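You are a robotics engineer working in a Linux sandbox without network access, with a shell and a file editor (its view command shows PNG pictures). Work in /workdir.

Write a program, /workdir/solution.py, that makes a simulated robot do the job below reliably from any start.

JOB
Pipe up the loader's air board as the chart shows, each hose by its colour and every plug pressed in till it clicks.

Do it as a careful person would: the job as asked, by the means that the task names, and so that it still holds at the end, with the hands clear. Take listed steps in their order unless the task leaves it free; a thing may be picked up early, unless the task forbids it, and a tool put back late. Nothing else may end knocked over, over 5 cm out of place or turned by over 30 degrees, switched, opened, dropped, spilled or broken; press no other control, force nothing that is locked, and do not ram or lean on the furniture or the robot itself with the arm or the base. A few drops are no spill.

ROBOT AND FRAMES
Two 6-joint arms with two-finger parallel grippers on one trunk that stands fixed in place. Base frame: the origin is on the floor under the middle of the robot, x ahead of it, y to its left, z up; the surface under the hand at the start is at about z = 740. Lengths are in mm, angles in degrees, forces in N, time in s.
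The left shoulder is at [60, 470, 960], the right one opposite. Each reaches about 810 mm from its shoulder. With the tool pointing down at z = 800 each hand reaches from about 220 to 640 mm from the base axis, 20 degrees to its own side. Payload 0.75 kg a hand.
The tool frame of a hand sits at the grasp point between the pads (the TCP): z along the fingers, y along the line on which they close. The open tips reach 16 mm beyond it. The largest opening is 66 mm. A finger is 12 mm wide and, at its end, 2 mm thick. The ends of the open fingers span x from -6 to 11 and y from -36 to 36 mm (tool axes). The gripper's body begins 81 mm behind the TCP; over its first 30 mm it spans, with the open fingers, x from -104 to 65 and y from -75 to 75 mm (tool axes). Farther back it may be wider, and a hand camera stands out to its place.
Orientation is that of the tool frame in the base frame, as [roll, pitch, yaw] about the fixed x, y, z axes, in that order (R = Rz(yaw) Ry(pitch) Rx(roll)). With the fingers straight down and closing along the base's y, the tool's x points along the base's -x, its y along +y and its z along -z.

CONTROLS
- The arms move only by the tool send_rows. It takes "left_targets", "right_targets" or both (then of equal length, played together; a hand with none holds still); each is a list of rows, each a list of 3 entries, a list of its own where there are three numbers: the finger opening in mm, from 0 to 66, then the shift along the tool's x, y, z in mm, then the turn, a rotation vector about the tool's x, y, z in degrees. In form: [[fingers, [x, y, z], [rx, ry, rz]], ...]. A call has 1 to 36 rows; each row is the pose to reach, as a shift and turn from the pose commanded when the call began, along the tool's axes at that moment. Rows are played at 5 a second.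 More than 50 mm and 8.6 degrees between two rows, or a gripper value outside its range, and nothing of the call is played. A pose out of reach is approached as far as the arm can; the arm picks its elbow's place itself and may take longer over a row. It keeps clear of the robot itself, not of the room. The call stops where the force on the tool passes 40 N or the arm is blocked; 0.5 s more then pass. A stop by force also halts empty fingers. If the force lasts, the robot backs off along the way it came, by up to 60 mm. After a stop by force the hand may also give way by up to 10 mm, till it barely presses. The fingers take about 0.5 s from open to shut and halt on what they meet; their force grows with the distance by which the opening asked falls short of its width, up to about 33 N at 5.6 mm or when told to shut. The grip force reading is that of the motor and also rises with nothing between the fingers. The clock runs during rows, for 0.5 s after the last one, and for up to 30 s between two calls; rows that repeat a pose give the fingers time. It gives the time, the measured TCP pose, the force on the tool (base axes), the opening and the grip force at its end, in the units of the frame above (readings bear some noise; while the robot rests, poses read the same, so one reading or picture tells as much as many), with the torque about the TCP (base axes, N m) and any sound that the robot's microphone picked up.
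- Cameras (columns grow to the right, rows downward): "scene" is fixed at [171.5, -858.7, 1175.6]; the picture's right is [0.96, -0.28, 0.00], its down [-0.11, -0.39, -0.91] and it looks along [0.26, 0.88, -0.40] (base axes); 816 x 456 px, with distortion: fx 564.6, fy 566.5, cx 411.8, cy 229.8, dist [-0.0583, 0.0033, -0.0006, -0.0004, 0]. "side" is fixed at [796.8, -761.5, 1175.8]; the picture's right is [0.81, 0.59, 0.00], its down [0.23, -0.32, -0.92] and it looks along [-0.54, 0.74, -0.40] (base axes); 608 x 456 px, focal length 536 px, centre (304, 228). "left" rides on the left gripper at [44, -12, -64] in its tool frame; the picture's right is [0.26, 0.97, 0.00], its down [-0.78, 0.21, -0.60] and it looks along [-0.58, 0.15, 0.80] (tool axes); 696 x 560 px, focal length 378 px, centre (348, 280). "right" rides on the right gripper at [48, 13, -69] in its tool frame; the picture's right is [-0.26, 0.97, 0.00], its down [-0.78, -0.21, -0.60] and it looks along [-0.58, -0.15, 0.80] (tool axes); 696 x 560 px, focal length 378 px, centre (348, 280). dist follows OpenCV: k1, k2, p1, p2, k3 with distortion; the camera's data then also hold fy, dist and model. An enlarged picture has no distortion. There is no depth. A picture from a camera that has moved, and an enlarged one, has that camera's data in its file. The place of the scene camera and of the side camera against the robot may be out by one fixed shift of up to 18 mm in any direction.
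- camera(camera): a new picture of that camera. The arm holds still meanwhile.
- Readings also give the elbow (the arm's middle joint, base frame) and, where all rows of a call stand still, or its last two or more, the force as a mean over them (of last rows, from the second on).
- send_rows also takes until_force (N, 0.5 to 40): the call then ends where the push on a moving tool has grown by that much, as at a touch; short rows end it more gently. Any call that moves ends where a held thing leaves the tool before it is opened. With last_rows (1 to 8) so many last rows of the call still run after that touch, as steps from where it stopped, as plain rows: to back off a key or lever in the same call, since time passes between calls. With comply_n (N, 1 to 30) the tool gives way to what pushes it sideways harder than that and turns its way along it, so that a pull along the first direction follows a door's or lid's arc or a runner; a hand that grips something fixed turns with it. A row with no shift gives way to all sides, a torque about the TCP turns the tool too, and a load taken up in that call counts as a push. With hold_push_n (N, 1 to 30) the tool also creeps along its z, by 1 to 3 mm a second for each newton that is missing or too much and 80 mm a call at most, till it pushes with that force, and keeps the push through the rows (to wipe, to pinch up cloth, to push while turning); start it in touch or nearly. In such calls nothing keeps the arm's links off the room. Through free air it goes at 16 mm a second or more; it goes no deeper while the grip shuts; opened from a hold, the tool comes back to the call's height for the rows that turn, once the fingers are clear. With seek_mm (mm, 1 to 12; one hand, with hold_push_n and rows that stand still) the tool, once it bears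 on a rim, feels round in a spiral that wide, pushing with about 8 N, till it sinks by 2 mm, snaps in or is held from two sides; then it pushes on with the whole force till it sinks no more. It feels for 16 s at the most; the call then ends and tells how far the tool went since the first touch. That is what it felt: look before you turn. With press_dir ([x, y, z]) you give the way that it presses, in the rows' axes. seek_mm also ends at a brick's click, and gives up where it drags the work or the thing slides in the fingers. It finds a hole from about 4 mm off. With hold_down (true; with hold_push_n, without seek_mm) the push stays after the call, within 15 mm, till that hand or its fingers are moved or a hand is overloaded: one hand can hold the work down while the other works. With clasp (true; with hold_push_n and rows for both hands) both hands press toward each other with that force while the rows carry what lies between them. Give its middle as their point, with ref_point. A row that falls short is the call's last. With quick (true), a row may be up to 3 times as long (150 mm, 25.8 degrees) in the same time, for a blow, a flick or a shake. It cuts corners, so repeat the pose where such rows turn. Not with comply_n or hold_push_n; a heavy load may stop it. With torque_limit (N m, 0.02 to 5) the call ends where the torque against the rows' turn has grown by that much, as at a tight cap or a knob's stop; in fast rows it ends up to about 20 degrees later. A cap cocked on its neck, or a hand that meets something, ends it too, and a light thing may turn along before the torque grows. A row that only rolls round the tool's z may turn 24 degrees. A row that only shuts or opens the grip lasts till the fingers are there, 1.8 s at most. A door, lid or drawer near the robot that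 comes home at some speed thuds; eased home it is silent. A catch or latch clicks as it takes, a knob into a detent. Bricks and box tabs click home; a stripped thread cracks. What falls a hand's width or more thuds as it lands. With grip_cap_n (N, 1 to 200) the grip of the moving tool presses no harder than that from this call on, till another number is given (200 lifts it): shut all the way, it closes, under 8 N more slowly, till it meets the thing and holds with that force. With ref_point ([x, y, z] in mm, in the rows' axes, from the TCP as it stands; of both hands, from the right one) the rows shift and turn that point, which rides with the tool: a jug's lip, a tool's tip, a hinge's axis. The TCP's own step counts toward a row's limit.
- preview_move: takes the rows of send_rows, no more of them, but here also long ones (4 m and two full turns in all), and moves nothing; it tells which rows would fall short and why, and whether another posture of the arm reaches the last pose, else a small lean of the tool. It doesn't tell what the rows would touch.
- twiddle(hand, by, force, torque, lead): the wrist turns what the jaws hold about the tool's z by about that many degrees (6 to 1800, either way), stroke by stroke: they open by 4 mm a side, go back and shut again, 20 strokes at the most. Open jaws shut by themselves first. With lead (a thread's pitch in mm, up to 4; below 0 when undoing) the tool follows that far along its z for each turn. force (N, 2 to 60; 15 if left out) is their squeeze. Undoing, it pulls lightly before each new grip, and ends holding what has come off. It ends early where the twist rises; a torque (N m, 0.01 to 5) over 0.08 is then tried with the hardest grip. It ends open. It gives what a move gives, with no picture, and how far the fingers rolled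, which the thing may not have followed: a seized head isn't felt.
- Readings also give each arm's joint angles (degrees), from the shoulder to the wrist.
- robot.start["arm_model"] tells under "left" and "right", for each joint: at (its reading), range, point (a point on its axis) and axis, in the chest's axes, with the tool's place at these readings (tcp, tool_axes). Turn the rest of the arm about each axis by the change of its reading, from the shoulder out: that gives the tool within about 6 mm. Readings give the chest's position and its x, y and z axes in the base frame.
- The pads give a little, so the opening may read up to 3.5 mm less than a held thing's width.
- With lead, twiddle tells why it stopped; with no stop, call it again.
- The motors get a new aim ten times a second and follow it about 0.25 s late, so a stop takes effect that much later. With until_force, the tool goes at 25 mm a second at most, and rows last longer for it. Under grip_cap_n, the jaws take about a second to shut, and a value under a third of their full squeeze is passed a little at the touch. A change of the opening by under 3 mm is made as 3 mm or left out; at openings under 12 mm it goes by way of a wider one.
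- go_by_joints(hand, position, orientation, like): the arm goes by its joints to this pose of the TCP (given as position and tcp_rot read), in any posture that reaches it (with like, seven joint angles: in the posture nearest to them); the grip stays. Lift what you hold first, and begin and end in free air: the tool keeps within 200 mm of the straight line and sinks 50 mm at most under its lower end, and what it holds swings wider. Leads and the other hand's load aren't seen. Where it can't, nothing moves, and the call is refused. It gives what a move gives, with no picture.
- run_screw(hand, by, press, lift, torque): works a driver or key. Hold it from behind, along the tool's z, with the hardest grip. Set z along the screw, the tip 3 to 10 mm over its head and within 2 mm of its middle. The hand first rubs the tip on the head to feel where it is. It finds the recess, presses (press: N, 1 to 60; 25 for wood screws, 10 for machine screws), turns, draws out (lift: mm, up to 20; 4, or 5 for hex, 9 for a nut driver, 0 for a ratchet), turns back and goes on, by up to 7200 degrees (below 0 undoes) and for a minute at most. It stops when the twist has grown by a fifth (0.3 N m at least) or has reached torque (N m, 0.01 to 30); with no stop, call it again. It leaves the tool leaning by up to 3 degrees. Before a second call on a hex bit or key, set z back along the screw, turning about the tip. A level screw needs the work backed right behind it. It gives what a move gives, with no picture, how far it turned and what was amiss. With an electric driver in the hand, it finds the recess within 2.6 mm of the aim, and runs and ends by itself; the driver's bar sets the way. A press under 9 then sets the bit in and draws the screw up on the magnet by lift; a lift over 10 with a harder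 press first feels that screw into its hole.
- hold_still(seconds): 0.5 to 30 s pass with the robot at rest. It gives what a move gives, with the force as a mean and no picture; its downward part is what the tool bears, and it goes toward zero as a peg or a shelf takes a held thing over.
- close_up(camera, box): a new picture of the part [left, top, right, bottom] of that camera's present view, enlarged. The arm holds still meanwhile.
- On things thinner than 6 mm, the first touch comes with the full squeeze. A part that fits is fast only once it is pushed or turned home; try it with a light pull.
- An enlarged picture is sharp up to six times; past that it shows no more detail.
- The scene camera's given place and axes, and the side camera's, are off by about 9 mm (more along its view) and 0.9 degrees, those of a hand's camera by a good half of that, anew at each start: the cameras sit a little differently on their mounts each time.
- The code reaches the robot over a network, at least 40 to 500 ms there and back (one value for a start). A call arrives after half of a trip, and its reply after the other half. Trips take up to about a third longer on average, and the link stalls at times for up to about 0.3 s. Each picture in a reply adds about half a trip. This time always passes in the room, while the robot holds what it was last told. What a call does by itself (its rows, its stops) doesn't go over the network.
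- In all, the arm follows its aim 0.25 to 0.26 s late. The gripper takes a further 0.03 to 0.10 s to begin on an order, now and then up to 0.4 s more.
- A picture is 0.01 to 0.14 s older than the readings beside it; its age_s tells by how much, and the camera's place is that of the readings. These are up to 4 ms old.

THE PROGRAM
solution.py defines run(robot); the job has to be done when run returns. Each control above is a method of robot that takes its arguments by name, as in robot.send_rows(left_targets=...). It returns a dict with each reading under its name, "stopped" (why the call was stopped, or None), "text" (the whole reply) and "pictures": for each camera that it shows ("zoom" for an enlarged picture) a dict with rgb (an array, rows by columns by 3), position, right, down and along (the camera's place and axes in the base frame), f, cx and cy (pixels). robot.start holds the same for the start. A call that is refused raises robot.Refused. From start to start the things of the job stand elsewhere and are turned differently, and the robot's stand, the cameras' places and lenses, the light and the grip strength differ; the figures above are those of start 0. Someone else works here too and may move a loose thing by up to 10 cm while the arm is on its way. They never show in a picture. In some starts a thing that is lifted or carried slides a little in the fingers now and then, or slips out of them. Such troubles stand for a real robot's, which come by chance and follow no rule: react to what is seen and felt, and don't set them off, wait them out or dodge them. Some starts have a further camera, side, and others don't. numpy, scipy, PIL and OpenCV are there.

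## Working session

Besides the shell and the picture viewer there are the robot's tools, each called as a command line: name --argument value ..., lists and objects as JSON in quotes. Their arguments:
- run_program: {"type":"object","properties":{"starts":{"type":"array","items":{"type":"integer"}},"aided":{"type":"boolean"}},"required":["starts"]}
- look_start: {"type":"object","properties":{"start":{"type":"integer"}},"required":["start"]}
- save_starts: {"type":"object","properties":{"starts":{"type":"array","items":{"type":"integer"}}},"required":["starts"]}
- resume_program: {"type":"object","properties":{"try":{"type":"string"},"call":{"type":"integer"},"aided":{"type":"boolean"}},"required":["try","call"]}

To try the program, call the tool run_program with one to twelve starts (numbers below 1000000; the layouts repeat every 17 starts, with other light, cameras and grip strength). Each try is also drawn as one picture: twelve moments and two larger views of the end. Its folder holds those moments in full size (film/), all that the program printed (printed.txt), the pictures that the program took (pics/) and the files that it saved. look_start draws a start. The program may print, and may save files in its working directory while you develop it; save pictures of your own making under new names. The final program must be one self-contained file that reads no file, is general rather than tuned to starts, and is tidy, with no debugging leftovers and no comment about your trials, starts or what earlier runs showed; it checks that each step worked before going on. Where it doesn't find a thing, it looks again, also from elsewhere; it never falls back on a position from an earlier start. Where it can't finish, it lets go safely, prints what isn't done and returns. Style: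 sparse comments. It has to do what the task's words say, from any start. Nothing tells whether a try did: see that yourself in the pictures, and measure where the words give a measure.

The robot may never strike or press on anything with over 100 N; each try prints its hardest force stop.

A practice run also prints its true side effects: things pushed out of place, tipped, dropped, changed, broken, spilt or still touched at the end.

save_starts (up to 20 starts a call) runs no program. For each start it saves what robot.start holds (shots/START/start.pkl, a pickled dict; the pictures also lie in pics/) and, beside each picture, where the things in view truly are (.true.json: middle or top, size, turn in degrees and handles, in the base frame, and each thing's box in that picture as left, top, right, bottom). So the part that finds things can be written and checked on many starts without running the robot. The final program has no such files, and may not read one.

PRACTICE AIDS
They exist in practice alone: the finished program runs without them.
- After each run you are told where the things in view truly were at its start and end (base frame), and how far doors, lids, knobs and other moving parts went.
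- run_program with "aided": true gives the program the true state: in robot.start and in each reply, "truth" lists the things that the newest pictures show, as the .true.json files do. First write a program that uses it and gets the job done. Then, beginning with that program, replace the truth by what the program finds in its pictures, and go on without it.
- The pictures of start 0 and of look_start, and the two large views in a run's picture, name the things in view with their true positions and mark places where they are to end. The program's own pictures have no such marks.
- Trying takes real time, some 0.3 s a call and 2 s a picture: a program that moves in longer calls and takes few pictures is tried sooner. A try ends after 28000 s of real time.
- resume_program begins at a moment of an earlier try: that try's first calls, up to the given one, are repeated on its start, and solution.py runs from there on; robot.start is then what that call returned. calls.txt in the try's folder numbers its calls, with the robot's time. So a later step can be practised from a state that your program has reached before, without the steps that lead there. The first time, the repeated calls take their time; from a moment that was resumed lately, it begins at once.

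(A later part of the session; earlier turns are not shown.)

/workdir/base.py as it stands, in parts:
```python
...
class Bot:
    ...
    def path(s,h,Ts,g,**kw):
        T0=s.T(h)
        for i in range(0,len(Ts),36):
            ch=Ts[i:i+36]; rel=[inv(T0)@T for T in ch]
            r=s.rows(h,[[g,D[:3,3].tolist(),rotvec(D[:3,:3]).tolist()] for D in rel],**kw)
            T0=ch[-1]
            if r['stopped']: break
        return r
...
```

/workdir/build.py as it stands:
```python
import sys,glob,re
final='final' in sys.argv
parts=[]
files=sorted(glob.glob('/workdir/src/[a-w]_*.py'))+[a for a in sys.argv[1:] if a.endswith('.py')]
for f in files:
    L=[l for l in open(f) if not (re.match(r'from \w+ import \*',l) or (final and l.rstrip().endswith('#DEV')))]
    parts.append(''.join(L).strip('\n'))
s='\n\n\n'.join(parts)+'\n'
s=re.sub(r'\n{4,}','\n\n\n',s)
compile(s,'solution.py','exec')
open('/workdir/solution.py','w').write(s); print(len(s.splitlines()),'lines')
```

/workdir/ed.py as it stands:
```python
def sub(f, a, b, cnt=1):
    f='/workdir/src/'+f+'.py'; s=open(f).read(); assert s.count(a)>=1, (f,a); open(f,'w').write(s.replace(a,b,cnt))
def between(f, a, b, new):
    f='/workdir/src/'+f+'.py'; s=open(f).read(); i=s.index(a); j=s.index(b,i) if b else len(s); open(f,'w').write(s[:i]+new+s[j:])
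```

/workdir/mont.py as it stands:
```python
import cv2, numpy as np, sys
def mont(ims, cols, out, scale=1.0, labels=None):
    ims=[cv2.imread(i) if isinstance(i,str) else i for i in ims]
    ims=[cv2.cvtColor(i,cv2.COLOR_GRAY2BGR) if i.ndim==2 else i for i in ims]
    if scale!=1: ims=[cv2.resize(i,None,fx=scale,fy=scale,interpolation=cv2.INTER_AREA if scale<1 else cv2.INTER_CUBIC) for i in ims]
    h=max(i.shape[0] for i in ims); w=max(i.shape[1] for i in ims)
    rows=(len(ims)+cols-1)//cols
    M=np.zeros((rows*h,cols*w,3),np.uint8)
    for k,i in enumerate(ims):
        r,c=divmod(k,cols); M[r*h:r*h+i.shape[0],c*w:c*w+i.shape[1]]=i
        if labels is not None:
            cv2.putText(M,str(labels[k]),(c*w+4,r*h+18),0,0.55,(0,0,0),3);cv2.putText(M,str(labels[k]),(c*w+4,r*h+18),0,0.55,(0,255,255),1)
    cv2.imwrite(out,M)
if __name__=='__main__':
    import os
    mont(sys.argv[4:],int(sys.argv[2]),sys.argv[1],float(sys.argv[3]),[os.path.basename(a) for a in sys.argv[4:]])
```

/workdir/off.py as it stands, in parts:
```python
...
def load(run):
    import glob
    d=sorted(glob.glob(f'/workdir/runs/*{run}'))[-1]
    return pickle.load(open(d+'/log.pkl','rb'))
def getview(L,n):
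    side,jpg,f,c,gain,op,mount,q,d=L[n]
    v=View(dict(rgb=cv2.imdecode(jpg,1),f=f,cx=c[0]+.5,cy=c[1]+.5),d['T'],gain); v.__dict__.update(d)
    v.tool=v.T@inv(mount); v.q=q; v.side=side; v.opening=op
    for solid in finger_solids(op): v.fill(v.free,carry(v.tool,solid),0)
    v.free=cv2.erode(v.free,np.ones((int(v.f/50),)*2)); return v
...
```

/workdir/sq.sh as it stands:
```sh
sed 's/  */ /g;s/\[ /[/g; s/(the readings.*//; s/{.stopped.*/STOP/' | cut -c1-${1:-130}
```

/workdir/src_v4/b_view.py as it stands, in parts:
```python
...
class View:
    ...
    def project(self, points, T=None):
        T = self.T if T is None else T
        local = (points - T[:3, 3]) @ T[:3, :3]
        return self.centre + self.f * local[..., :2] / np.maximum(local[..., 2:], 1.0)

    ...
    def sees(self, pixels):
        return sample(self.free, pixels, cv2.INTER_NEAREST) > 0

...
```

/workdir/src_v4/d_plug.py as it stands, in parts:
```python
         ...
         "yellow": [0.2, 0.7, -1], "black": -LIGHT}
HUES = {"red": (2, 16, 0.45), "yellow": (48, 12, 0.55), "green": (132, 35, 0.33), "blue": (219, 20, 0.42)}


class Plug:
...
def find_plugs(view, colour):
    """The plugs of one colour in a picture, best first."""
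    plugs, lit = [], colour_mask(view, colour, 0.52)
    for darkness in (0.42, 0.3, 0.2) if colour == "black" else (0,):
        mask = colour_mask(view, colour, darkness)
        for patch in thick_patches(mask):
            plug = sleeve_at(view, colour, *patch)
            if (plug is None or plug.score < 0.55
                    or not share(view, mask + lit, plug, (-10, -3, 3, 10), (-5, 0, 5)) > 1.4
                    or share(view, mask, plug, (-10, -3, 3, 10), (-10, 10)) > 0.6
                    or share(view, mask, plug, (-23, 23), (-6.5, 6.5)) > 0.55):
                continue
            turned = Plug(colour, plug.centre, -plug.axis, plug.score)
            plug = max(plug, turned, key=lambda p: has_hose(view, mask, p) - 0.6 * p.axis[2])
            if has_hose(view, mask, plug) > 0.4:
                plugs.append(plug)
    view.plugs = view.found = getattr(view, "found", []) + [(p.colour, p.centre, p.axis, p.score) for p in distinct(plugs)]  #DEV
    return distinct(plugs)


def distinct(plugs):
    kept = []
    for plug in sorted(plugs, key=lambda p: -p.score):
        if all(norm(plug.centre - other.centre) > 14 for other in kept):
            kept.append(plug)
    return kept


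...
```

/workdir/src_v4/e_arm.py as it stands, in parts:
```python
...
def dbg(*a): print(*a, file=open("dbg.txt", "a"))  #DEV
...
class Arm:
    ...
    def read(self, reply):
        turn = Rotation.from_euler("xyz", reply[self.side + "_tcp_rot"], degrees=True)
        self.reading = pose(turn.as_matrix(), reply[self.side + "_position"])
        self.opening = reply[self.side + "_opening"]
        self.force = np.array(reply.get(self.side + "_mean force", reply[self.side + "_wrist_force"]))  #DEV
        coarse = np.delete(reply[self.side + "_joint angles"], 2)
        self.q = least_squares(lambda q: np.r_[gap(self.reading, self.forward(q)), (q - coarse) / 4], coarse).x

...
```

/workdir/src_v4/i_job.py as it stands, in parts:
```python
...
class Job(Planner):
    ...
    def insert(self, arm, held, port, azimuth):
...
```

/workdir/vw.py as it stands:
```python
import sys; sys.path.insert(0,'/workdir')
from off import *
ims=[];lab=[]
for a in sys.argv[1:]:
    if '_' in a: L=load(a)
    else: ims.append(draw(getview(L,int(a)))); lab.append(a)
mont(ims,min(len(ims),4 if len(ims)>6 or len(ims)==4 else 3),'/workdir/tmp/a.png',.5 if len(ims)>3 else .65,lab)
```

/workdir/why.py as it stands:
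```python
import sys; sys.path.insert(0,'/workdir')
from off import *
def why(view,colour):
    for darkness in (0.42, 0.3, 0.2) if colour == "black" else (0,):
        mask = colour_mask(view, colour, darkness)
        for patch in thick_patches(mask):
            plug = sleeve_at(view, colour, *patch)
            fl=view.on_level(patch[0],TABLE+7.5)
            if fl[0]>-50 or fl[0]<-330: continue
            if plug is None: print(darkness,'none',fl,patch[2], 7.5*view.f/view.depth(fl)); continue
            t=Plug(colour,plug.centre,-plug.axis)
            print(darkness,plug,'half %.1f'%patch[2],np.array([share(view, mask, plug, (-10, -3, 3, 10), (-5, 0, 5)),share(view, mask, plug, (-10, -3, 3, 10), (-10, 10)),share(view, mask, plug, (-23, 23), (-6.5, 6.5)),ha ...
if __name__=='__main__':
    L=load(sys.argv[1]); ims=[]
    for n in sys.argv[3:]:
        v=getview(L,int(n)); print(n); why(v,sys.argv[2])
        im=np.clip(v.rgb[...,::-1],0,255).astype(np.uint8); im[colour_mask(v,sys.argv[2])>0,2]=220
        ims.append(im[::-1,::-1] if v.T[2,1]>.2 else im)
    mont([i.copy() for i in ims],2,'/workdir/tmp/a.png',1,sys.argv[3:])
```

run_program --starts '[60,61,62,63,67,1709,1710,1711,1712,1716,1703,1705]'

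```text
start 60: the program ran to its end; ended at 995 s after 521 calls; force stops 0; side effects: none; picture: runs/028_start60/film.png
truly, at the start (base frame, mm): blue air hose middle [284.0, 75.0, 746.0]; blue hose plug middle [352.0, 146.0, 747.0], turned -73.0 degrees; blue hose plug middle [388.0, 81.0, 748.0], turned -62.0 degrees; black air hose middle [338.0, 416.0, 744.0]; black hose plug middle [432.0, 466.0, 747.0], turned -89.0 degrees; black hose plug middle [433.0, 370.0, 747.0], turned -89.0 degrees; red air hose middle [328.0, -142.0, 749.0]; red hose plug middle [413.0, -92.0, 747.0], turned -79.0 degrees; red hose plug middle [431.0, -186.0, 747.0], turned -80.0 degrees; green air hose middle [257.0, -202.0, 744.0]; green hose plug middle [362.0, -192.0, 747.0], turned -112.0 degrees; green hose plug middle [327.0, -281.0, 747.0], turned -112.0 degrees; yellow air hose middle [303.0, 66.0, 744.0]; yellow hose plug middle [409.0, 102.0, 747.0], turned -100.0 degrees; yellow hose plug middle [377.0, -21.0, 747.0], turned -115.0 degrees
truly, at the end (base frame, mm): blue air hose middle [541.0, 228.0, 891.0]; blue hose plug middle [535.0, 140.0, 804.0], turned 70.0 degrees; blue hose plug middle [535.0, 320.0, 804.0], turned 66.0 degrees; black air hose middle [535.0, 160.0, 896.0]; black hose plug middle [535.0, 95.0, 804.0], turned 70.0 degrees; black hose plug middle [535.0, 225.0, 804.0], turned 62.0 degrees; red air hose middle [543.0, -59.0, 884.0]; red hose plug middle [535.0, -154.0, 804.0], turned 134.0 degrees; red hose plug middle [535.0, 49.0, 804.0], turned 135.0 degrees; green air hose middle [534.0, -53.0, 897.0]; green hose plug middle [535.0, -110.0, 804.0], turned 111.0 degrees; green hose plug middle [535.0, 5.0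, 804.0], turned 103.0 degrees; yellow air hose middle [540.0, -137.0, 889.0]; yellow hose plug middle [535.0, -230.0, 804.0], turned 71.0 degrees; yellow hose plug middle [535.0, -41.0, 804.0], turned 55.0 degrees
open: []

start 61: the program ran to its end; ended at 1021 s after 535 calls; force stops 0; side effects: none; picture: runs/028_start61/film.png
truly, at the start (base frame, mm): blue air hose middle [264.0, 121.0, 745.0]; blue hose plug middle [370.0, 142.0, 747.0], turned -107.0 degrees; blue hose plug middle [337.0, 39.0, 748.0], turned -113.0 degrees; black air hose middle [301.0, 314.0, 744.0]; black hose plug middle [406.0, 327.0, 747.0], turned -110.0 degrees; black hose plug middle [374.0, 237.0, 747.0], turned -110.0 degrees; red air hose middle [286.0, -214.0, 744.0]; red hose plug middle [361.0, -139.0, 747.0], turned -72.0 degrees; red hose plug middle [391.0, -231.0, 747.0], turned -72.0 degrees; green air hose middle [282.0, -403.0, 744.0]; green hose plug middle [371.0, -345.0, 747.0], turned -83.0 degrees; green hose plug middle [382.0, -441.0, 747.0], turned -83.0 degrees; yellow air hose middle [322.0, 21.0, 744.0]; yellow hose plug middle [410.0, 80.0, 747.0], turned -83.0 degrees; yellow hose plug middle [421.0, -16.0, 747.0], turned -83.0 degrees
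truly, at the end (base frame, mm): blue air hose middle [537.0, 128.0, 891.0]; blue hose plug middle [534.0, 41.0, 804.0], turned 72.0 degrees; blue hose plug middle [535.0, 220.0, 804.0], turned 37.0 degrees; black air hose middle [537.0, 59.0, 896.0]; black hose plug middle [535.0, -5.0, 804.0], turned 59.0 degrees; black hose plug middle [535.0, 125.0, 804.0], turned 44.0 degrees; red air hose middle [534.0, -150.0, 886.0]; red hose plug middle [535.0, -254.0, 804.0], turned 125.0 degrees; red hose plug middle [535.0, -50.0, 804.0], turned 118.0 degrees; green air hose middle [540.0, -152.0, 897.0]; green hose plug middle [535.0, -210.0, 804.0], turned 125.0 degrees; green hose plug middle [535.0, -95.0, 804.0], turned 121.0 degrees; yellow air hose middle [541.0, -232.0, 889.0]; yellow hose plug middle [535.0, -329.0, 804.0], turned 139.0 degrees; yellow hose plug middle [535.0, -140.0, 804.0], turned 110.0 degrees
open: []

start 62: the program ran to its end; ended at 2132 s after 926 calls; force stops 0; side effects: none; picture: runs/028_start62/film.png
truly, at the start (base frame, mm): blue air hose middle [271.0, 155.0, 744.0]; blue hose plug middle [376.0, 171.0, 747.0], turned -108.0 degrees; blue hose plug middle [345.0, 80.0, 747.0], turned -108.0 degrees; black air hose middle [261.0, 263.0, 744.0]; black hose plug middle [345.0, 328.0, 747.0], turned -79.0 degrees; black hose plug middle [363.0, 234.0, 747.0], turned -79.0 degrees; red air hose middle [281.0, -164.0, 744.0]; red hose plug middle [386.0, -149.0, 747.0], turned -109.0 degrees; red hose plug middle [355.0, -240.0, 747.0], turned -109.0 degrees; green air hose middle [244.0, -342.0, 744.0]; green hose plug middle [333.0, -285.0, 747.0], turned -84.0 degrees; green hose plug middle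 [343.0, -380.0, 747.0], turned -84.0 degrees; yellow air hose middle [310.0, -37.0, 744.0]; yellow hose plug middle [390.0, 34.0, 747.0], turned -75.0 degrees; yellow hose plug middle [414.0, -59.0, 747.0], turned -75.0 degrees
truly, at the end (base frame, mm): blue air hose middle [548.0, 113.0, 884.0]; blue hose plug middle [535.0, 219.0, 804.0], turned 135.0 degrees; blue hose plug middle [535.0, 39.0, 804.0], turned 111.0 degrees; black air hose middle [554.0, 82.0, 888.0]; black hose plug middle [535.0, -4.0, 804.0], turned 108.0 degrees; black hose plug middle [535.0, 125.0, 804.0], turned 105.0 degrees; red air hose middle [541.0, -151.0, 886.0]; red hose plug middle [535.0, -255.0, 804.0], turned 132.0 degrees; red hose plug middle [535.0, -50.0, 804.0], turned 108.0 degrees; green air hose middle [536.0, -152.0, 897.0]; green hose plug middle [535.0, -210.0, 804.0], turned 89.0 degrees; green hose plug middle [535.0, -95.0, 804.0], turned 103.0 degrees; yellow air hose middle [542.0, -235.0, 889.0]; yellow hose plug middle [535.0, -330.0, 804.0], turned 63.0 degrees; yellow hose plug middle [535.0, -140.0, 804.0], turned 58.0 degrees
Setback: there is no room to grip the black plug.
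Setback: there is no room to grip the black plug.
Setback: there is no room to grip the black plug.
Setback: there is no room to grip the black plug.
Setback: there is no room to grip the black plug.
Setback: there is no room to grip the black plug.
Setback: there is no room to grip the black plug.
Setback: there is no room to grip the black plug.
Setback: there is no room to grip the black plug.
open: []

start 63: the program ran to its end; ended at 1411 s after 625 calls; force stops 0; side effects: none; picture: runs/028_start63/film.png
truly, at the start (base frame, mm): blue air hose middle [270.0, -21.0, 744.0]; blue hose plug middle [351.0, 48.0, 747.0], turned -75.0 degrees; blue hose plug middle [372.0, -40.0, 747.0], turned -73.0 degrees; black air hose middle [238.0, 116.0, 744.0]; black hose plug middle [314.0, 189.0, 747.0], turned -73.0 degrees; black hose plug middle [342.0, 98.0, 747.0], turned -73.0 degrees; red air hose middle [290.0, -313.0, 744.0]; red hose plug middle [366.0, -240.0, 747.0], turned -73.0 degrees; red hose plug middle [394.0, -332.0, 747.0], turned -73.0 degrees; green air hose middle [236.0, -424.0, 744.0]; green hose plug middle [340.0, -407.0, 747.0], turned -108.0 degrees; green hose plug middle [311.0, -499.0, 747.0], turned -107.0 degrees; yellow air hose middle [303.0, -46.0, 746.0]; yellow hose plug middle [409.0, -17.0, 747.0], turned -102.0 degrees; yellow hose plug middle [378.0, -129.0, 748.0], turned -112.0 degrees; hose chart middle [773.0, -83.0, 873.0], turned -91.0 degrees
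truly, at the end (base frame, mm): blue air hose middle [538.0, 27.0, 891.0]; blue hose plug middle [535.0, -60.0, 804.0], turned 45.0 degrees; blue hose plug middle [535.0, 119.0, 804.0], turned 37.0 degrees; black air hose middle [544.0, -28.0, 881.0]; black hose plug middle [535.0, 25.0, 804.0], turned 99.0 degrees; black hose plug middle [535.0, -105.0, 804.0], turned 93.0 degrees; red air hose middle [539.0, -252.0, 886.0]; red hose plug middle [535.0, -354.0, 804.0], turned 76.0 degrees; red hose plug middle [535.0, -150.0, 804.0], turned 68.0 degrees; green air hose middle [533.0, -253.0, 897.0]; green hose plug middle [534.0, -310.0, 804.0], turned 87.0 degrees; green hose plug middle [535.0, -195.0, 804.0], turned 101.0 degrees; yellow air hose middle [544.0, -333.0, 889.0]; yellow hose plug middle [535.0, -430.0, 804.0], turned 143.0 degrees; yellow hose plug middle [535.0, -240.0, 804.0], turned 118.0 degrees
Setback: there is no room to grip the green plug.
open: []

start 67: the program ran to its end; ended at 1383 s after 592 calls; force stops 0; side effects: none; picture: runs/028_start67/film.png
truly, at the start (base frame, mm): blue air hose middle [311.0, 18.0, 744.0]; blue hose plug middle [386.0, 94.0, 747.0], turned -71.0 degrees; blue hose plug middle [416.0, 3.0, 747.0], turned -71.0 degrees; black air hose middle [284.0, 182.0, 744.0]; black hose plug middle [365.0, 249.0, 747.0], turned -77.0 degrees; black hose plug middle [386.0, 155.0, 747.0], turned -77.0 degrees; red air hose middle [378.0, -281.0, 744.0]; red hose plug middle [452.0, -205.0, 747.0], turned -71.0 degrees; red hose plug middle [483.0, -296.0, 747.0], turned -71.0 degrees; green air hose middle [295.0, -455.0, 744.0]; green hose plug middle [365.0, -375.0, 747.0], turned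 -68.0 degrees; green hose plug middle [401.0, -463.0, 747.0], turned -68.0 degrees; yellow air hose middle [360.0, -140.0, 744.0]; yellow hose plug middle [424.0, -55.0, 747.0], turned -64.0 degrees; yellow hose plug middle [466.0, -142.0, 747.0], turned -64.0 degrees
truly, at the end (base frame, mm): blue air hose middle [592.0, 78.0, 890.0]; blue hose plug middle [585.0, -10.0, 804.0], turned 48.0 degrees; blue hose plug middle [585.0, 170.0, 804.0], turned 42.0 degrees; black air hose middle [581.0, 11.0, 896.0]; black hose plug middle [584.0, -55.0, 804.0], turned 45.0 degrees; black hose plug middle [585.0, 75.0, 804.0], turned 55.0 degrees; red air hose middle [588.0, -202.0, 886.0]; red hose plug middle [585.0, -304.0, 804.0], turned 118.0 degrees; red hose plug middle [585.0, -100.0, 804.0], turned 122.0 degrees; green air hose middle [566.0, -215.0, 886.0]; green hose plug middle [585.0, -145.0, 804.0], turned 58.0 degrees; green hose plug middle [585.0, -260.0, 804.0], turned 56.0 degrees; yellow air hose middle [595.0, -283.0, 888.0]; yellow hose plug middle [585.0, -380.0, 804.0], turned 128.0 degrees; yellow hose plug middle [585.0, -190.0, 804.0], turned 122.0 degrees
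open: []

start 1709: the program ran to its end; ended at 994 s after 519 calls; force stops 0; side effects: none; picture: runs/028_start1709/film.png
truly, at the start (base frame, mm): blue air hose middle [284.0, 75.0, 746.0]; blue hose plug middle [352.0, 146.0, 747.0], turned -73.0 degrees; blue hose plug middle [388.0, 81.0, 748.0], turned -62.0 degrees; black air hose middle [338.0, 416.0, 744.0]; black hose plug middle [432.0, 466.0, 747.0], turned -89.0 degrees; black hose plug middle [433.0, 370.0, 747.0], turned -89.0 degrees; red air hose middle [328.0, -142.0, 749.0]; red hose plug middle [413.0, -92.0, 747.0], turned -79.0 degrees; red hose plug middle [431.0, -186.0, 747.0], turned -80.0 degrees; green air hose middle [257.0, -202.0, 744.0]; green hose plug middle [362.0, -192.0, 747.0], turned -112.0 degrees; green hose plug middle [327.0, -281.0, 747.0], turned -112.0 degrees; yellow air hose middle [303.0, 66.0, 744.0]; yellow hose plug middle [409.0, 102.0, 747.0], turned -100.0 degrees; yellow hose plug middle [377.0, -21.0, 747.0], turned -115.0 degrees
truly, at the end (base frame, mm): blue air hose middle [541.0, 228.0, 890.0]; blue hose plug middle [535.0, 140.0, 804.0], turned 58.0 degrees; blue hose plug middle [535.0, 320.0, 804.0], turned 60.0 degrees; black air hose middle [535.0, 160.0, 896.0]; black hose plug middle [535.0, 95.0, 804.0], turned 62.0 degrees; black hose plug middle [535.0, 225.0, 804.0], turned 61.0 degrees; red air hose middle [544.0, -60.0, 885.0]; red hose plug middle [535.0, -154.0, 804.0], turned 132.0 degrees; red hose plug middle [535.0, 49.0, 804.0], turned 135.0 degrees; green air hose middle [535.0, -53.0, 897.0]; green hose plug middle [535.0, -110.0, 804.0], turned 96.0 degrees; green hose plug middle [535.0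, 5.0, 804.0], turned 107.0 degrees; yellow air hose middle [541.0, -137.0, 889.0]; yellow hose plug middle [535.0, -230.0, 804.0], turned 60.0 degrees; yellow hose plug middle [535.0, -41.0, 804.0], turned 60.0 degrees
open: []

start 1710: the program ran to its end; ended at 1037 s after 551 calls; force stops 0; side effects: none; picture: runs/028_start1710/film.png
truly, at the start (base frame, mm): blue air hose middle [264.0, 121.0, 745.0]; blue hose plug middle [370.0, 142.0, 747.0], turned -107.0 degrees; blue hose plug middle [337.0, 39.0, 748.0], turned -113.0 degrees; black air hose middle [301.0, 314.0, 744.0]; black hose plug middle [406.0, 327.0, 747.0], turned -110.0 degrees; black hose plug middle [374.0, 236.0, 747.0], turned -110.0 degrees; red air hose middle [286.0, -214.0, 744.0]; red hose plug middle [361.0, -139.0, 747.0], turned -72.0 degrees; red hose plug middle [391.0, -231.0, 747.0], turned -72.0 degrees; green air hose middle [282.0, -404.0, 744.0]; green hose plug middle [370.0, -345.0, 747.0], turned -84.0 degrees; green hose plug middle [381.0, -441.0, 747.0], turned -83.0 degrees; yellow air hose middle [322.0, 21.0, 744.0]; yellow hose plug middle [410.0, 80.0, 747.0], turned -83.0 degrees; yellow hose plug middle [421.0, -16.0, 747.0], turned -83.0 degrees
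truly, at the end (base frame, mm): blue air hose middle [538.0, 127.0, 891.0]; blue hose plug middle [535.0, 40.0, 804.0], turned 58.0 degrees; blue hose plug middle [535.0, 219.0, 804.0], turned 58.0 degrees; black air hose middle [537.0, 59.0, 896.0]; black hose plug middle [535.0, -5.0, 804.0], turned 61.0 degrees; black hose plug middle [535.0, 125.0, 804.0], turned 61.0 degrees; red air hose middle [530.0, -153.0, 886.0]; red hose plug middle [535.0, -255.0, 804.0], turned 81.0 degrees; red hose plug middle [535.0, -50.0, 804.0], turned 84.0 degrees; green air hose middle [540.0, -151.0, 897.0]; green hose plug middle [535.0, -210.0, 804.0], turned 129.0 degrees; green hose plug middle [535.0, -95.0, 804.0], turned 114.0 degrees; yellow air hose middle [545.0, -235.0, 886.0]; yellow hose plug middle [535.0, -141.0, 804.0], turned 49.0 degrees; yellow hose plug middle [535.0, -330.0, 804.0], turned 54.0 degrees
open: []

start 1711: the program ran to its end; ended at 1285 s after 635 calls; force stops 0; side effects: none; picture: runs/028_start1711/film.png
truly, at the start (base frame, mm): blue air hose middle [271.0, 155.0, 744.0]; blue hose plug middle [376.0, 171.0, 747.0], turned -108.0 degrees; blue hose plug middle [345.0, 80.0, 747.0], turned -108.0 degrees; black air hose middle [261.0, 263.0, 744.0]; black hose plug middle [345.0, 328.0, 747.0], turned -79.0 degrees; black hose plug middle [363.0, 234.0, 747.0], turned -79.0 degrees; red air hose middle [281.0, -164.0, 744.0]; red hose plug middle [386.0, -149.0, 747.0], turned -109.0 degrees; red hose plug middle [355.0, -240.0, 747.0], turned -109.0 degrees; green air hose middle [244.0, -342.0, 744.0]; green hose plug middle [333.0, -285.0, 747.0], turned -84.0 degrees; green hose plug middle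 [343.0, -380.0, 747.0], turned -84.0 degrees; yellow air hose middle [310.0, -36.0, 744.0]; yellow hose plug middle [390.0, 34.0, 747.0], turned -75.0 degrees; yellow hose plug middle [414.0, -59.0, 747.0], turned -75.0 degrees
truly, at the end (base frame, mm): blue air hose middle [540.0, 128.0, 891.0]; blue hose plug middle [535.0, 41.0, 804.0], turned 70.0 degrees; blue hose plug middle [535.0, 220.0, 804.0], turned 48.0 degrees; black air hose middle [536.0, 61.0, 896.0]; black hose plug middle [534.0, -4.0, 804.0], turned 98.0 degrees; black hose plug middle [535.0, 125.0, 804.0], turned 101.0 degrees; red air hose middle [541.0, -150.0, 886.0]; red hose plug middle [535.0, -254.0, 804.0], turned 127.0 degrees; red hose plug middle [535.0, -50.0, 804.0], turned 111.0 degrees; green air hose middle [519.0, -163.0, 888.0]; green hose plug middle [535.0, -95.0, 804.0], turned 63.0 degrees; green hose plug middle [535.0, -210.0, 804.0], turned 50.0 degrees; yellow air hose middle [544.0, -235.0, 889.0]; yellow hose plug middle [535.0, -329.0, 804.0], turned 73.0 degrees; yellow hose plug middle [535.0, -140.0, 804.0], turned 56.0 degrees
Setback: row 10 (left hand): the held thing left the tool; the comman.
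open: []

start 1712: the program ran to its end; ended at 1255 s after 580 calls; force stops 0; side effects: none; picture: runs/028_start1712/film.png
truly, at the start (base frame, mm): blue air hose middle [270.0, -21.0, 744.0]; blue hose plug middle [351.0, 48.0, 747.0], turned -75.0 degrees; blue hose plug middle [372.0, -40.0, 747.0], turned -73.0 degrees; black air hose middle [238.0, 116.0, 744.0]; black hose plug middle [314.0, 189.0, 747.0], turned -73.0 degrees; black hose plug middle [342.0, 98.0, 747.0], turned -73.0 degrees; red air hose middle [290.0, -313.0, 744.0]; red hose plug middle [366.0, -240.0, 747.0], turned -73.0 degrees; red hose plug middle [394.0, -332.0, 747.0], turned -73.0 degrees; green air hose middle [236.0, -424.0, 744.0]; green hose plug middle [340.0, -407.0, 747.0], turned -108.0 degrees; green hose plug middle [311.0, -499.0, 747.0], turned -107.0 degrees; yellow air hose middle [303.0, -46.0, 746.0]; yellow hose plug middle [409.0, -17.0, 747.0], turned -102.0 degrees; yellow hose plug middle [378.0, -129.0, 748.0], turned -112.0 degrees
truly, at the end (base frame, mm): blue air hose middle [540.0, 27.0, 891.0]; blue hose plug middle [535.0, -60.0, 804.0], turned 45.0 degrees; blue hose plug middle [535.0, 119.0, 804.0], turned 41.0 degrees; black air hose middle [534.0, -40.0, 896.0]; black hose plug middle [535.0, -105.0, 804.0], turned 76.0 degrees; black hose plug middle [535.0, 25.0, 804.0], turned 69.0 degrees; red air hose middle [539.0, -253.0, 886.0]; red hose plug middle [535.0, -354.0, 804.0], turned 51.0 degrees; red hose plug middle [535.0, -150.0, 804.0], turned 58.0 degrees; green air hose middle [532.0, -253.0, 897.0]; green hose plug middle [535.0, -310.0, 804.0], turned 97.0 degrees; green hose plug middle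 [535.0, -195.0, 803.0], turned 111.0 degrees; yellow air hose middle [543.0, -333.0, 889.0]; yellow hose plug middle [535.0, -430.0, 804.0], turned 131.0 degrees; yellow hose plug middle [535.0, -240.0, 804.0], turned 116.0 degrees
open: []

start 1716: the program ran to its end; ended at 2940 s after 1228 calls; force stops 1, the hardest at 40 N; side effects: none; picture: runs/028_start1716/film.png
truly, at the start (base frame, mm): blue air hose middle [311.0, 18.0, 744.0]; blue hose plug middle [386.0, 94.0, 747.0], turned -71.0 degrees; blue hose plug middle [416.0, 3.0, 747.0], turned -71.0 degrees; black air hose middle [284.0, 182.0, 744.0]; black hose plug middle [365.0, 249.0, 747.0], turned -77.0 degrees; black hose plug middle [386.0, 155.0, 747.0], turned -77.0 degrees; red air hose middle [378.0, -281.0, 744.0]; red hose plug middle [452.0, -205.0, 747.0], turned -71.0 degrees; red hose plug middle [483.0, -296.0, 747.0], turned -71.0 degrees; green air hose middle [295.0, -455.0, 744.0]; green hose plug middle [365.0, -375.0, 747.0], turned -68.0 degrees; green hose plug middle [401.0, -463.0, 747.0], turned -68.0 degrees; yellow air hose middle [360.0, -140.0, 744.0]; yellow hose plug middle [424.0, -55.0, 747.0], turned -64.0 degrees; yellow hose plug middle [466.0, -142.0, 747.0], turned -64.0 degrees
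truly, at the end (base frame, mm): blue air hose middle [593.0, 77.0, 890.0]; blue hose plug middle [585.0, -9.0, 804.0], turned 47.0 degrees; blue hose plug middle [585.0, 170.0, 804.0], turned 44.0 degrees; black air hose middle [571.0, 122.0, 837.0]; black hose plug middle [585.0, 75.0, 804.0], turned 93.0 degrees; black hose plug middle [510.0, 68.0, 753.0], turned 108.0 degrees; red air hose middle [591.0, -202.0, 886.0]; red hose plug middle [585.0, -304.0, 804.0], turned 124.0 degrees; red hose plug middle [585.0, -101.0, 804.0], turned 130.0 degrees; green air hose middle [569.0, -216.0, 885.0]; green hose plug middle [585.0, -145.0, 804.0], turned 74.0 degrees; green hose plug middle [585.0, -260.0, 804.0], turned 60.0 degrees; yellow air hose middle [591.0, -283.0, 889.0]; yellow hose plug middle [585.0, -379.0, 804.0], turned 126.0 degrees; yellow hose plug middle [585.0, -190.0, 804.0], turned 121.0 degrees
No loose plug is found that can be gripped.
Setback: the black plug is not where it was.
Setback: there is no room to grip the black plug.
Setback: the black plug is not where it was.
open: ['black']

start 1703: the program ran to its end; ended at 1006 s after 524 calls; force stops 0; side effects: none; picture: runs/028_start1703/film.png
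truly, at the start (base frame, mm): blue air hose middle [240.0, 28.0, 746.0]; blue hose plug middle [345.0, 50.0, 747.0], turned -105.0 degrees; blue hose plug middle [318.0, -44.0, 748.0], turned -106.0 degrees; black air hose middle [321.0, 299.0, 744.0]; black hose plug middle [424.0, 323.0, 747.0], turned -104.0 degrees; black hose plug middle [401.0, 230.0, 747.0], turned -103.0 degrees; red air hose middle [321.0, -92.0, 751.0]; red hose plug middle [420.0, -63.0, 747.0], turned -100.0 degrees; red hose plug middle [404.0, -158.0, 748.0], turned -100.0 degrees; green air hose middle [271.0, -240.0, 744.0]; green hose plug middle [367.0, -194.0, 747.0], turned -92.0 degrees; green hose plug middle [365.0, -290.0, 747.0], turned -91.0 degrees; yellow air hose middle [295.0, -71.0, 744.0]; yellow hose plug middle [390.0, -23.0, 747.0], turned -91.0 degrees; yellow hose plug middle [389.0, -119.0, 747.0], turned -90.0 degrees
truly, at the end (base frame, mm): blue air hose middle [537.0, 131.0, 888.0]; blue hose plug middle [535.0, 220.0, 804.0], turned 122.0 degrees; blue hose plug middle [535.0, 40.0, 804.0], turned 129.0 degrees; black air hose middle [536.0, 59.0, 896.0]; black hose plug middle [534.0, -5.0, 804.0], turned 58.0 degrees; black hose plug middle [535.0, 125.0, 804.0], turned 55.0 degrees; red air hose middle [539.0, -153.0, 886.0]; red hose plug middle [535.0, -254.0, 804.0], turned 119.0 degrees; red hose plug middle [535.0, -51.0, 804.0], turned 117.0 degrees; green air hose middle [516.0, -166.0, 886.0]; green hose plug middle [534.0, -95.0, 804.0], turned 62.0 degrees; green hose plug middle [535.0, -210.0, 804.0], turned 53.0 degrees; yellow air hose middle [539.0, -234.0, 889.0]; yellow hose plug middle [535.0, -330.0, 804.0], turned 128.0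 degrees; yellow hose plug middle [535.0, -141.0, 804.0], turned 124.0 degrees
open: []

start 1705: the program ran to its end; ended at 1003 s after 538 calls; force stops 0; side effects: none; picture: runs/028_start1705/film.png
truly, at the start (base frame, mm): blue air hose middle [294.0, 74.0, 744.0]; blue hose plug middle [400.0, 83.0, 747.0], turned -113.0 degrees; blue hose plug middle [363.0, -6.0, 747.0], turned -112.0 degrees; black air hose middle [370.0, 138.0, 744.0]; black hose plug middle [446.0, 187.0, 747.0], turned -71.0 degrees; black hose plug middle [477.0, 96.0, 747.0], turned -71.0 degrees; red air hose middle [321.0, -283.0, 748.0]; red hose plug middle [373.0, -197.0, 747.0], turned -58.0 degrees; red hose plug middle [419.0, -254.0, 748.0], turned -47.0 degrees; green air hose middle [311.0, -342.0, 744.0]; green hose plug middle [417.0, -348.0, 747.0], turned -120.0 degrees; green hose plug middle [369.0, -431.0, 747.0], turned -120.0 degrees; yellow air hose middle [346.0, -76.0, 744.0]; yellow hose plug middle [447.0, -43.0, 747.0], turned -99.0 degrees; yellow hose plug middle [432.0, -138.0, 747.0], turned -99.0 degrees
truly, at the end (base frame, mm): blue air hose middle [588.0, 78.0, 891.0]; blue hose plug middle [585.0, -10.0, 804.0], turned 49.0 degrees; blue hose plug middle [585.0, 170.0, 804.0], turned 47.0 degrees; black air hose middle [575.0, -11.0, 890.0]; black hose plug middle [585.0, -55.0, 804.0], turned 47.0 degrees; black hose plug middle [585.0, 75.0, 804.0], turned 55.0 degrees; red air hose middle [582.0, -202.0, 886.0]; red hose plug middle [585.0, -304.0, 804.0], turned 118.0 degrees; red hose plug middle [584.0, -101.0, 804.0], turned 122.0 degrees; green air hose middle [586.0, -203.0, 897.0]; green hose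 plug middle [585.0, -260.0, 804.0], turned 127.0 degrees; green hose plug middle [585.0, -145.0, 804.0], turned 122.0 degrees; yellow air hose middle [593.0, -284.0, 889.0]; yellow hose plug middle [585.0, -380.0, 804.0], turned 131.0 degrees; yellow hose plug middle [585.0, -190.0, 804.0], turned 106.0 degrees
open: []
```

```bash
cd /workdir; for s in 62 1716; do echo == $s; awk '/PLAN .* <black/{f=1} f' runs/028_start$s/dbg.txt | grep '^PLAN\|^!!\|found+\|sight\|SEATED' | sed 's/  */ /g;s/\[ /[/g; s/> <.*//; s/ az \([-0-9]*\) \([0-9]*\) \(\[[^]]*\]\).*/ az \1 \2 \3/; s/black //g' | cut -c1-135 | uniq | awk '/SEATED/{g=1} g||NR==1' | head -44; done
```

```text
== 62
PLAN left <[-174.4 283.5 -44.2] [98 20 -1] 0.75> cost 360 slant 72 port DOOR az 0 2 [29.7 6.1 -95.3]
SEATED DOOR
 found+ []
 found+ [<[-46. 137.8 -26.2] [-48 24 -84] 0.69>]
 found+ [<[-47.7 138.9 -23.2] [-49 25 -84] 0.82>]
PLAN left <[-47.7 138.9 -23.2] [-49 25 -84] 0.82> cost -52 slant 90 port None az 0 2 [87.2 14.1 -46.9]
 sight 116 <[-48. 138.2 -25. ] [-54 27 -79] 0.81
 sight 117 <[-47.5 138.4 -25.1] [-53 27 -80] 0.85
 sight 118 <[-47.6 138.2 -25.1] [-54 27 -80] 0.87
 found+ []
 found+ [<[-55.4 155.3 -33. ] [-54 53 -65] 0.64>]
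 found+ [<[-58.1 155.8 -24.5] [-46 48 -75] 0.55>, <[-56.3 155.5 -30.4] [-50 50 -71] 0.86>]
PLAN left <[-56.3 155.5 -30.4] [-50 50 -71] 0.86> cost 127 slant 63 port 1 az -5 2 [52.9 31.3 -78.9]
 sight 122 <[-54.9 155.4 -33.2] [-50 56 -67] 0.67
PLAN left <[-58.1 155.8 -24.5] [-46 48 -75] 0.55> cost 137 slant 63 port 1 az -5 2 [57.7 35.6 -73.5]
 sight 123 <[-55.1 155.5 -33.1] [-50 56 -66] 0.65
PLAN left <[-55.1 155.5 -33.1] [-50 56 -66] 0.65> cost 26 slant 90 port None az 0 2 [75.4 -9. -65. ]
 sight 124 <[-55. 155.2 -33.1] [-54 54 -65] 0.52
 sight 125 <[-55. 155.2 -33.2] [-53 54 -66] 0.51
 sight 126 <[-55.6 155.2 -33. ] [-55 54 -64] 0.69
 found+ []
 found+ [<[-54.2 155.2 -33.7] [-53 54 -65] 0.63>]
 found+ [<[-56. 156.2 -31. ] [-49 51 -71] 0.86>]
PLAN left <[-56. 156.2 -31. ] [-49 51 -71] 0.86> cost 188 slant 63 port 1 az -5 2 [53.5 30.4 -78.8]
 sight 130 <[-55. 156. -32.9] [-49 56 -67] 0.60
PLAN left <[-55. 156. -32.9] [-49 56 -67] 0.60> cost 149 slant 90 port None az 0 2 [76. -10.7 -64.2]
 sight 131 <[-55.3 155.9 -32.7] [-53 54 -65] 0.55
 sight 132 <[-54.9 155.8 -32.9] [-51 54 -66] 0.52
 sight 133 <[-55.7 155.9 -32.6] [-53 54 -65] 0.72
 found+ []
 found+ [<[-54.6 152.8 -34.5] [-61 54 -58] 0.62>]
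 found+ [<[-56.3 153.6 -31. ] [-53 50 -68] 0.88>]
PLAN left <[-56.3 153.6 -31. ] [-53 50 -68] 0.88> cost 289 slant 72 port 1 az -5 2 [60.1 20.5 -77.2]
 sight 137 <[-55.2 153.3 -33.7] [-56 54 -62] 0.62
!! FAILED there is no room to grip the plug
 found+ []
 found+ [<[-54.5 152.8 -34.7] [-60 54 -59] 0.68>]
 found+ [<[-56.9 153.9 -27. ] [-53 48 -70] 0.81>, <[-56.1 153.6 -30.7] [-56 51 -65] 0.83>]
PLAN left <[-56.9 153.9 -27. ] [-53 48 -70] 0.81> cost 247 slant 63 port 1 az -5 2 [50.5 34.6 -79.1]
 sight 141 <[-55.5 153.3 -33.7] [-59 54 -60] 0.65
PLAN left <[-56.1 153.6 -30.7] [-56 51 -65] 0.83> cost 296 slant 72 port 1 az -5 2 [57.2 23.7 -78.6]
 sight 142 <[-55.4 153.2 -33.6] [-57 54 -62] 0.64
!! FAILED there is no room to grip the plug
 found+ []
== 1716
PLAN left <[-222. 347.8 -44.1] [97 22 0] 0.83> cost 314 slant 63 port DOOR az 0 2 [44.1 10.1 -89.2]
SEATED DOOR
 found+ []
 found+ [<[-51.6 236.7 -27.9] [-31 -36 -88] 0.62>, <[-50.9 236.6 -28.8] [-36 -36 -86] 0.66>]
 found+ [<[-52.4 236.7 -26. ] [-34 -35 -87] 0.90>, <[-52.5 236.7 -25.6] [-34 -35 -87] 0.90>]
PLAN left <[-52.5 236.7 -25.6] [-34 -35 -87] 0.90> cost -88 slant 55 port None az 0 2 [53.9 -6.1 -84. ]
 sight 155 <[-51.6 236.8 -28. ] [-29 -34 -89] 0.55
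 sight 156 <[-50.5 237.2 -29. ] [-33 -35 -88] 0.53
 sight 157 <[-51.8 237. -27.7] [-29 -35 -89] 0.61
 found+ []
 found+ [<[-52.6 226.2 -29.5] [-35 -48 -81] 0.72>]
 found+ [<[-53.4 226.6 -28.4] [-34 -46 -82] 0.84>, <[-54. 226.7 -27. ] [-32 -45 -83] 0.85>]
PLAN left <[-54. 226.7 -27. ] [-32 -45 -83] 0.85> cost -19 slant 72 port None az 0 2 [72.3 7. -68.8]
 sight 161 <[-53.3 226.6 -28.7] [-35 -46 -82] 0.65
 sight 162 <[-53.3 226.6 -28.7] [-35 -46 -81] 0.62
 sight 163 <[-52.1 227.6 -29.1] [-42 -51 -75] 0.63
 found+ [<[-51.8 221.6 -29.1] [-36 -47 -81] 0.79>]
 found+ [<[-51.5 221.3 -29.5] [-32 -49 -81] 0.59>, <[-52.2 221.6 -28.7] [-33 -47 -82] 0.78>]
PLAN left <[-51.8 221.6 -29.1] [-36 -47 -81] 0.79> cost 72 slant 90 port None az 0 2 [80.8 27.4 -52.2]
 sight 166 <[-52.7 221.8 -28.7] [-33 -51 -80] 0.47
 sight 167 <[-52.1 222. -28.8] [-35 -49 -80] 0.44
 sight 168 <[-52. 222.2 -28.9] [-34 -48 -81] 0.46
 found+ [<[-52.1 221.9 -28.9] [-35 -47 -81] 0.77>]
 found+ [<[-51.4 221.7 -29.6] [-35 -48 -80] 0.62>, <[-52.1 221.9 -29. ] [-36 -47 -81] 0.76>]
PLAN left <[-52.1 221.9 -28.9] [-35 -47 -81] 0.77> cost 83 slant 55 port None az 0 27 [41.8 3. -90.8]
 sight 171 <[-52.4 222. -28.7] [-33 -46 -83] 0.72
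 sight 172 <[-52.3 222. -28.9] [-33 -46 -83] 0.66
 sight 173 <[-52. 222.2 -29.6] [-32 -46 -83] 0.62
 found+ [<[-51.4 220. -29.3] [-29 -47 -83] 0.80>]
 found+ [<[-51.5 220. -29.5] [-35 -48 -80] 0.80>]
PLAN left <[-51.4 220. -29.3] [-29 -47 -83] 0.80> cost 170 slant 40 port None az 0 27 [27.6 -10.7 -95.5]
 sight 176 <[-52.2 220.1 -29.8] [-34 -49 -80] 0.85
 sight 177 <[-52.1 220.1 -30.1] [-35 -50 -79] 0.80
 sight 178 <[-52.1 220.2 -29.9] [-36 -51 -78] 0.78
 found+ []
 found+ [<[-51.3 220.7 -29.2] [-28 -47 -84] 0.77>]
 found+ [<[-52.3 220.6 -29. ] [-32 -47 -82] 0.89>, <[-52.2 220.6 -29.2] [-32 -47 -82] 0.88>]
PLAN left <[-52.3 220.6 -29. ] [-32 -47 -82] 0.89> cost 188 slant 90 port None az 0 2 [76.7 38.5 -51.3]
 sight 182 <[-52.2 221. -28.7] [-36 -51 -78] 0.50
 sight 183 <[-52.5 220.9 -28.7] [-36 -50 -79] 0.50
 sight 184 <[-52.4 221.2 -28.8] [-34 -49 -80] 0.45
 found+ [<[-52.1 219.2 -29. ] [-33 -48 -81] 0.79>]
 found+ [<[-51.1 218.8 -29.8] [-32 -49 -81] 0.57>, <[-51.3 219.4 -29.4] [-29 -47 -83] 0.75>]
PLAN left <[-52.1 219.2 -29. ] [-33 -48 -81] 0.79> cost 217 slant 55 port None az 0 27 [32.4 15.5 -93.3]
```

```bash
cd /workdir && for s in 62 1716; do grep -B9 -m1 'PLAN .* <black' runs/028_start$s/dbg.txt | grep 'look\|SURVEY' | sh sq.sh 150 | sed 's/met.*//' | tr '\n' ' '; echo; done; grep -h 'PLAN.*port [A-Z]* ' runs/02[678]*/dbg.txt | grep -v None | awk '{for(i=1;i<=NF;i++) if($i=="cost" && $(i+1)>=230) print}' | sed 's/  */ /g;s/\[ /[/g; s/ az \([-0-9]*\) .*/ az \1/'
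```

```text
SURVEY left [(<green [-204.7 -235. -44.1] [100 9 -1] 0.83>, 150), (<black [-174.4 283.5 -44.2] [98 20 -1] 0.75>, 150)]  look 97 right   look 98 right   look 99 right  SURVEY right [(<green [-204.9 -235.3 -44.2] [99 10 0] 0.89>, 150), (<green [-194.8 -330.7 -44.3] [100 10 2] 0.86>, 150), (<black [-174.4 283.5 -44.2]  
 look 139 right   look 140 right   look 141 right   look 142 right  SURVEY right [(<black [-222. 347.8 -44.1] [97 22 0] 0.83>, 150)] 
PLAN right <green [-153.8 -300.8 -44.2] [92 -39 0] 0.83> cost 258 slant 63 port OPEN az 20
PLAN right <green [-176.9 -242.4 -44.2] [93 -38 0] 0.76> cost 243 slant 63 port OPEN az 20
PLAN left <black [-174.1 283.2 -44.1] [98 18 0] 0.75> cost 347 slant 63 port DOOR az 0
PLAN right <green [-184.1 -241.2 -44.5] [85 -53 2] 0.79> cost 279 slant 72 port OPEN az 10
PLAN left <black [-154.8 287.1 -44.2] [95 30 -1] 0.74> cost 314 slant 63 port DOOR az 0
PLAN right <green [-176.2 -242.8 -44.5] [92 -39 3] 0.77> cost 266 slant 63 port OPEN az 20
PLAN left <black [-174.3 283.2 -44.2] [98 20 0] 0.76> cost 345 slant 63 port DOOR az 0
PLAN left <black [-196.1 247.8 -44.2] [96 29 1] 0.91> cost 277 slant 72 port DOOR az -35
PLAN left <black [-222. 347.8 -44.1] [97 22 0] 0.83> cost 314 slant 63 port DOOR az 0
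PLAN right <green [-176.6 -242.2 -44.5] [93 -38 3] 0.81> cost 261 slant 63 port OPEN az 20
PLAN left <black [-174.4 283.5 -44.2] [98 20 -1] 0.75> cost 360 slant 72 port DOOR az 0
PLAN right <green [-197.2 -257.1 -44.2] [95 -31 0] 0.86> cost 303 slant 72 port OPEN az 10
```

```bash
cd /workdir && grep -B32 -m1 'PLAN .* <black' runs/028_start1716/dbg.txt | grep 'look\|SURVEY' | sed 's/met.*//' | sh sq.sh 150 | tr '\n' ' '; python3 vw.py 028_start62 94 95 028_start1716 129 130 137 138; for a in "028_start62 black 94 95" "028_start1716 black 129 130 137"; do python3 - $a <<'E' | sh sq.sh
import sys; sys.path.insert(0,'/workdir')
from why import *
L=load(sys.argv[1])
for n in sys.argv[3:]: print(n); why(getview(L,int(n)),'black')
E
done
```

```text
 look 132 left   look 133 left   look 134 left  SURVEY left []  look 135 left   look 136 left   look 137 left   look 138 left  SURVEY left []  look 139 right   look 140 right   look 141 right   look 142 right  SURVEY right [(<black [-222. 347.8 -44.1] [97 22 0] 0.83>, 150)] 94
0.42 none [-174.6 287.5 -44.2] 6.0 8.690844872655058
0.2 <black [-322.6 356.8 -44.2] [-100 2 0] 0.21> half 7.2 [58.3 0. 0. 0. 0. ]
0.2 <black [-319.3 320.3 -44.2] [1 100 0] 0.51> half 7.2 [83.3 37.5 25. 60. 50. ]
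95
0.2 none [-319.2 230.2 -44.2] 5.0 8.803273386772862
129
130
137
```

View /workdir/tmp/a.png

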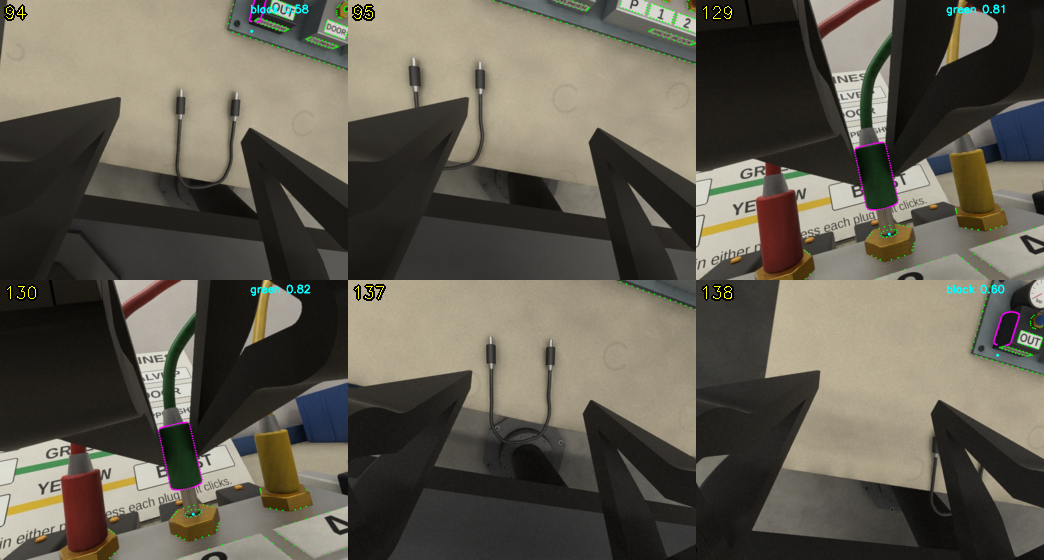

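```bash
cd /workdir && python3 - <<'E'
from ed import *
sub('d_plug','for darkness in (0.42, 0.3, 0.2) if colour == "black" else (0,):','for darkness in DARKNESSES if colour == "black" else DARKNESSES[:1]:')
sub('d_plug','''(219, 20, 0.42)}
''','''(219, 20, 0.42)}
DARKNESSES = 0.42, 0.54, 0.68, 0.3, 0.2  # of black against the bench, with its sheen and shadows
''')
E
python3 build.py; cat > recall.py <<'E'
import sys; sys.path.insert(0,'/workdir')
import off
from off import *
import glob
from multiprocessing import Pool
VAR=[(0.42,0.3,0.2),(0.42,0.54,0.3,0.2),(0.42,0.54,0.68,0.3,0.2)]
def one(d):
    lines=open(d+'/dbg.txt').read().split('\n'); L=load(d.split('/')[-1]); looks=[]; ns=[]
    for l in lines:
        if l.startswith('   look'): looks.append(int(l.split()[1]))
        if l.startswith('SURVEY left'): ns+=looks[-3:-1]
        if l.startswith('PLAN') and '<black' in l: break
    V=[getview(L,n) for n in ns[-2:]]; R=[]
    for var in VAR:
        off.DARKNESSES=var
        R.append([[p for p in find_plugs(v,'black') if -310<p.centre[0]<-50 and p.centre[2]<-7] for v in V])
    allp=distinct(sum(R[-1],[]))
    vis=sum(v.sees(v.project(np.array([p.centre+p.axis*t for t in (-20,0,14)]))).all() for v in V for p in allp)
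    return '%s n%d vis%d %s %.2f'%(d[-9:].split('t')[-1],len(allp),vis,[sum(map(len,r)) for r in R],min([p.score for p in allp],default=0))
with Pool(2) as P:
    print(' | '.join(P.map(one,sorted(glob.glob('/workdir/runs/02[4-8]_*')))))
E
time python3 recall.py
```

```text
1600 lines
23 n2 vis3 [2, 3, 3] 0.84 | 24 n2 vis3 [2, 3, 3] 0.83 | 25 n2 vis4 [0, 3, 3] 0.76 | 30 n2 vis4 [2, 3, 3] 0.79 | 31 n2 vis4 [3, 4, 4] 0.88 | 32 n2 vis2 [0, 2, 2] 0.83 | 33 n2 vis2 [0, 2, 2] 0.79 | 34 n2 vis4 [4, 4, 4] 0.86 | 35 n2 vis4 [3, 3, 3] 0.80 | 36 n2 vis4 [0, 4, 4] 0.85 | 37 n2 vis4 [2, 3, 3] 0.82 | 42 n2 vis4 [4, 4, 4] 0.89 | 47 n2 vis4 [2, 3, 3] 0.85 | 50 n2 vis2 [1, 2, 2] 0.90 | 35 n2 vis4 [2, 3, 3] 0.75 | 38 n2 vis4 [4, 4, 4] 0.84 | 39 n2 vis4 [0, 4, 4] 0.84 | 43 n2 vis3 [3, 3, 3] 0.85 | 44 n2 vis4 [2, 3, 3] 0.84 | 45 n2 vis2 [0, 3, 3] 0.86 | 46 n2 vis2 [0, 2, 2] 0.89 | 51 n2 vis4 [4, 4, 4] 0.80 | 52 n2 vis4 [3, 3, 3] 0.83 | 53 n2 vis4 [4, 4, 4] 0.79 | 54 n2 vis4 [2, 3, 3] 0.79 | 55 n2 vis4 [4, 4, 4] 0.90 | 56 n2 vis3 [2, 4, 4] 0.83 | 57 n2 vis3 [2, 3, 3] 0.79 | 58 n2 vis3 [2, 3, 3] 0.85 | 59 n2 vis4 [2, 3, 3] 0.84 | 64 n2 vis4 [2, 3, 3] 0.83 | 65 n2 vis4 [0, 4, 4] 0.90 | 66 n2 vis2 [0, 2, 2] 0.81 | 1703 n2 vis4 [2, 3, 3] 0.84 | 1705 n2 vis4 [1, 4, 4] 0.86 | 1709 n2 vis3 [4, 4, 4] 0.85 | 1710 n2 vis4 [2, 3, 3] 0.84 | 1711 n2 vis3 [0, 3, 3] 0.82 | 1712 n2 vis2 [2, 2, 2] 0.83 | 1716 n2 vis2 [0, 2, 2] 0.83 | 60 n2 vis3 [4, 4, 4] 0.85 | 61 n2 vis4 [2, 3, 3] 0.83 | 62 n2 vis4 [0, 4, 4] 0.90 | 63 n2 vis2 [2, 2, 2] 0.75 | 67 n2 vis2 [0, 2, 2] 0.84
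real	0m56.962s
user	1m48.448s
sys	0m0.539s
```

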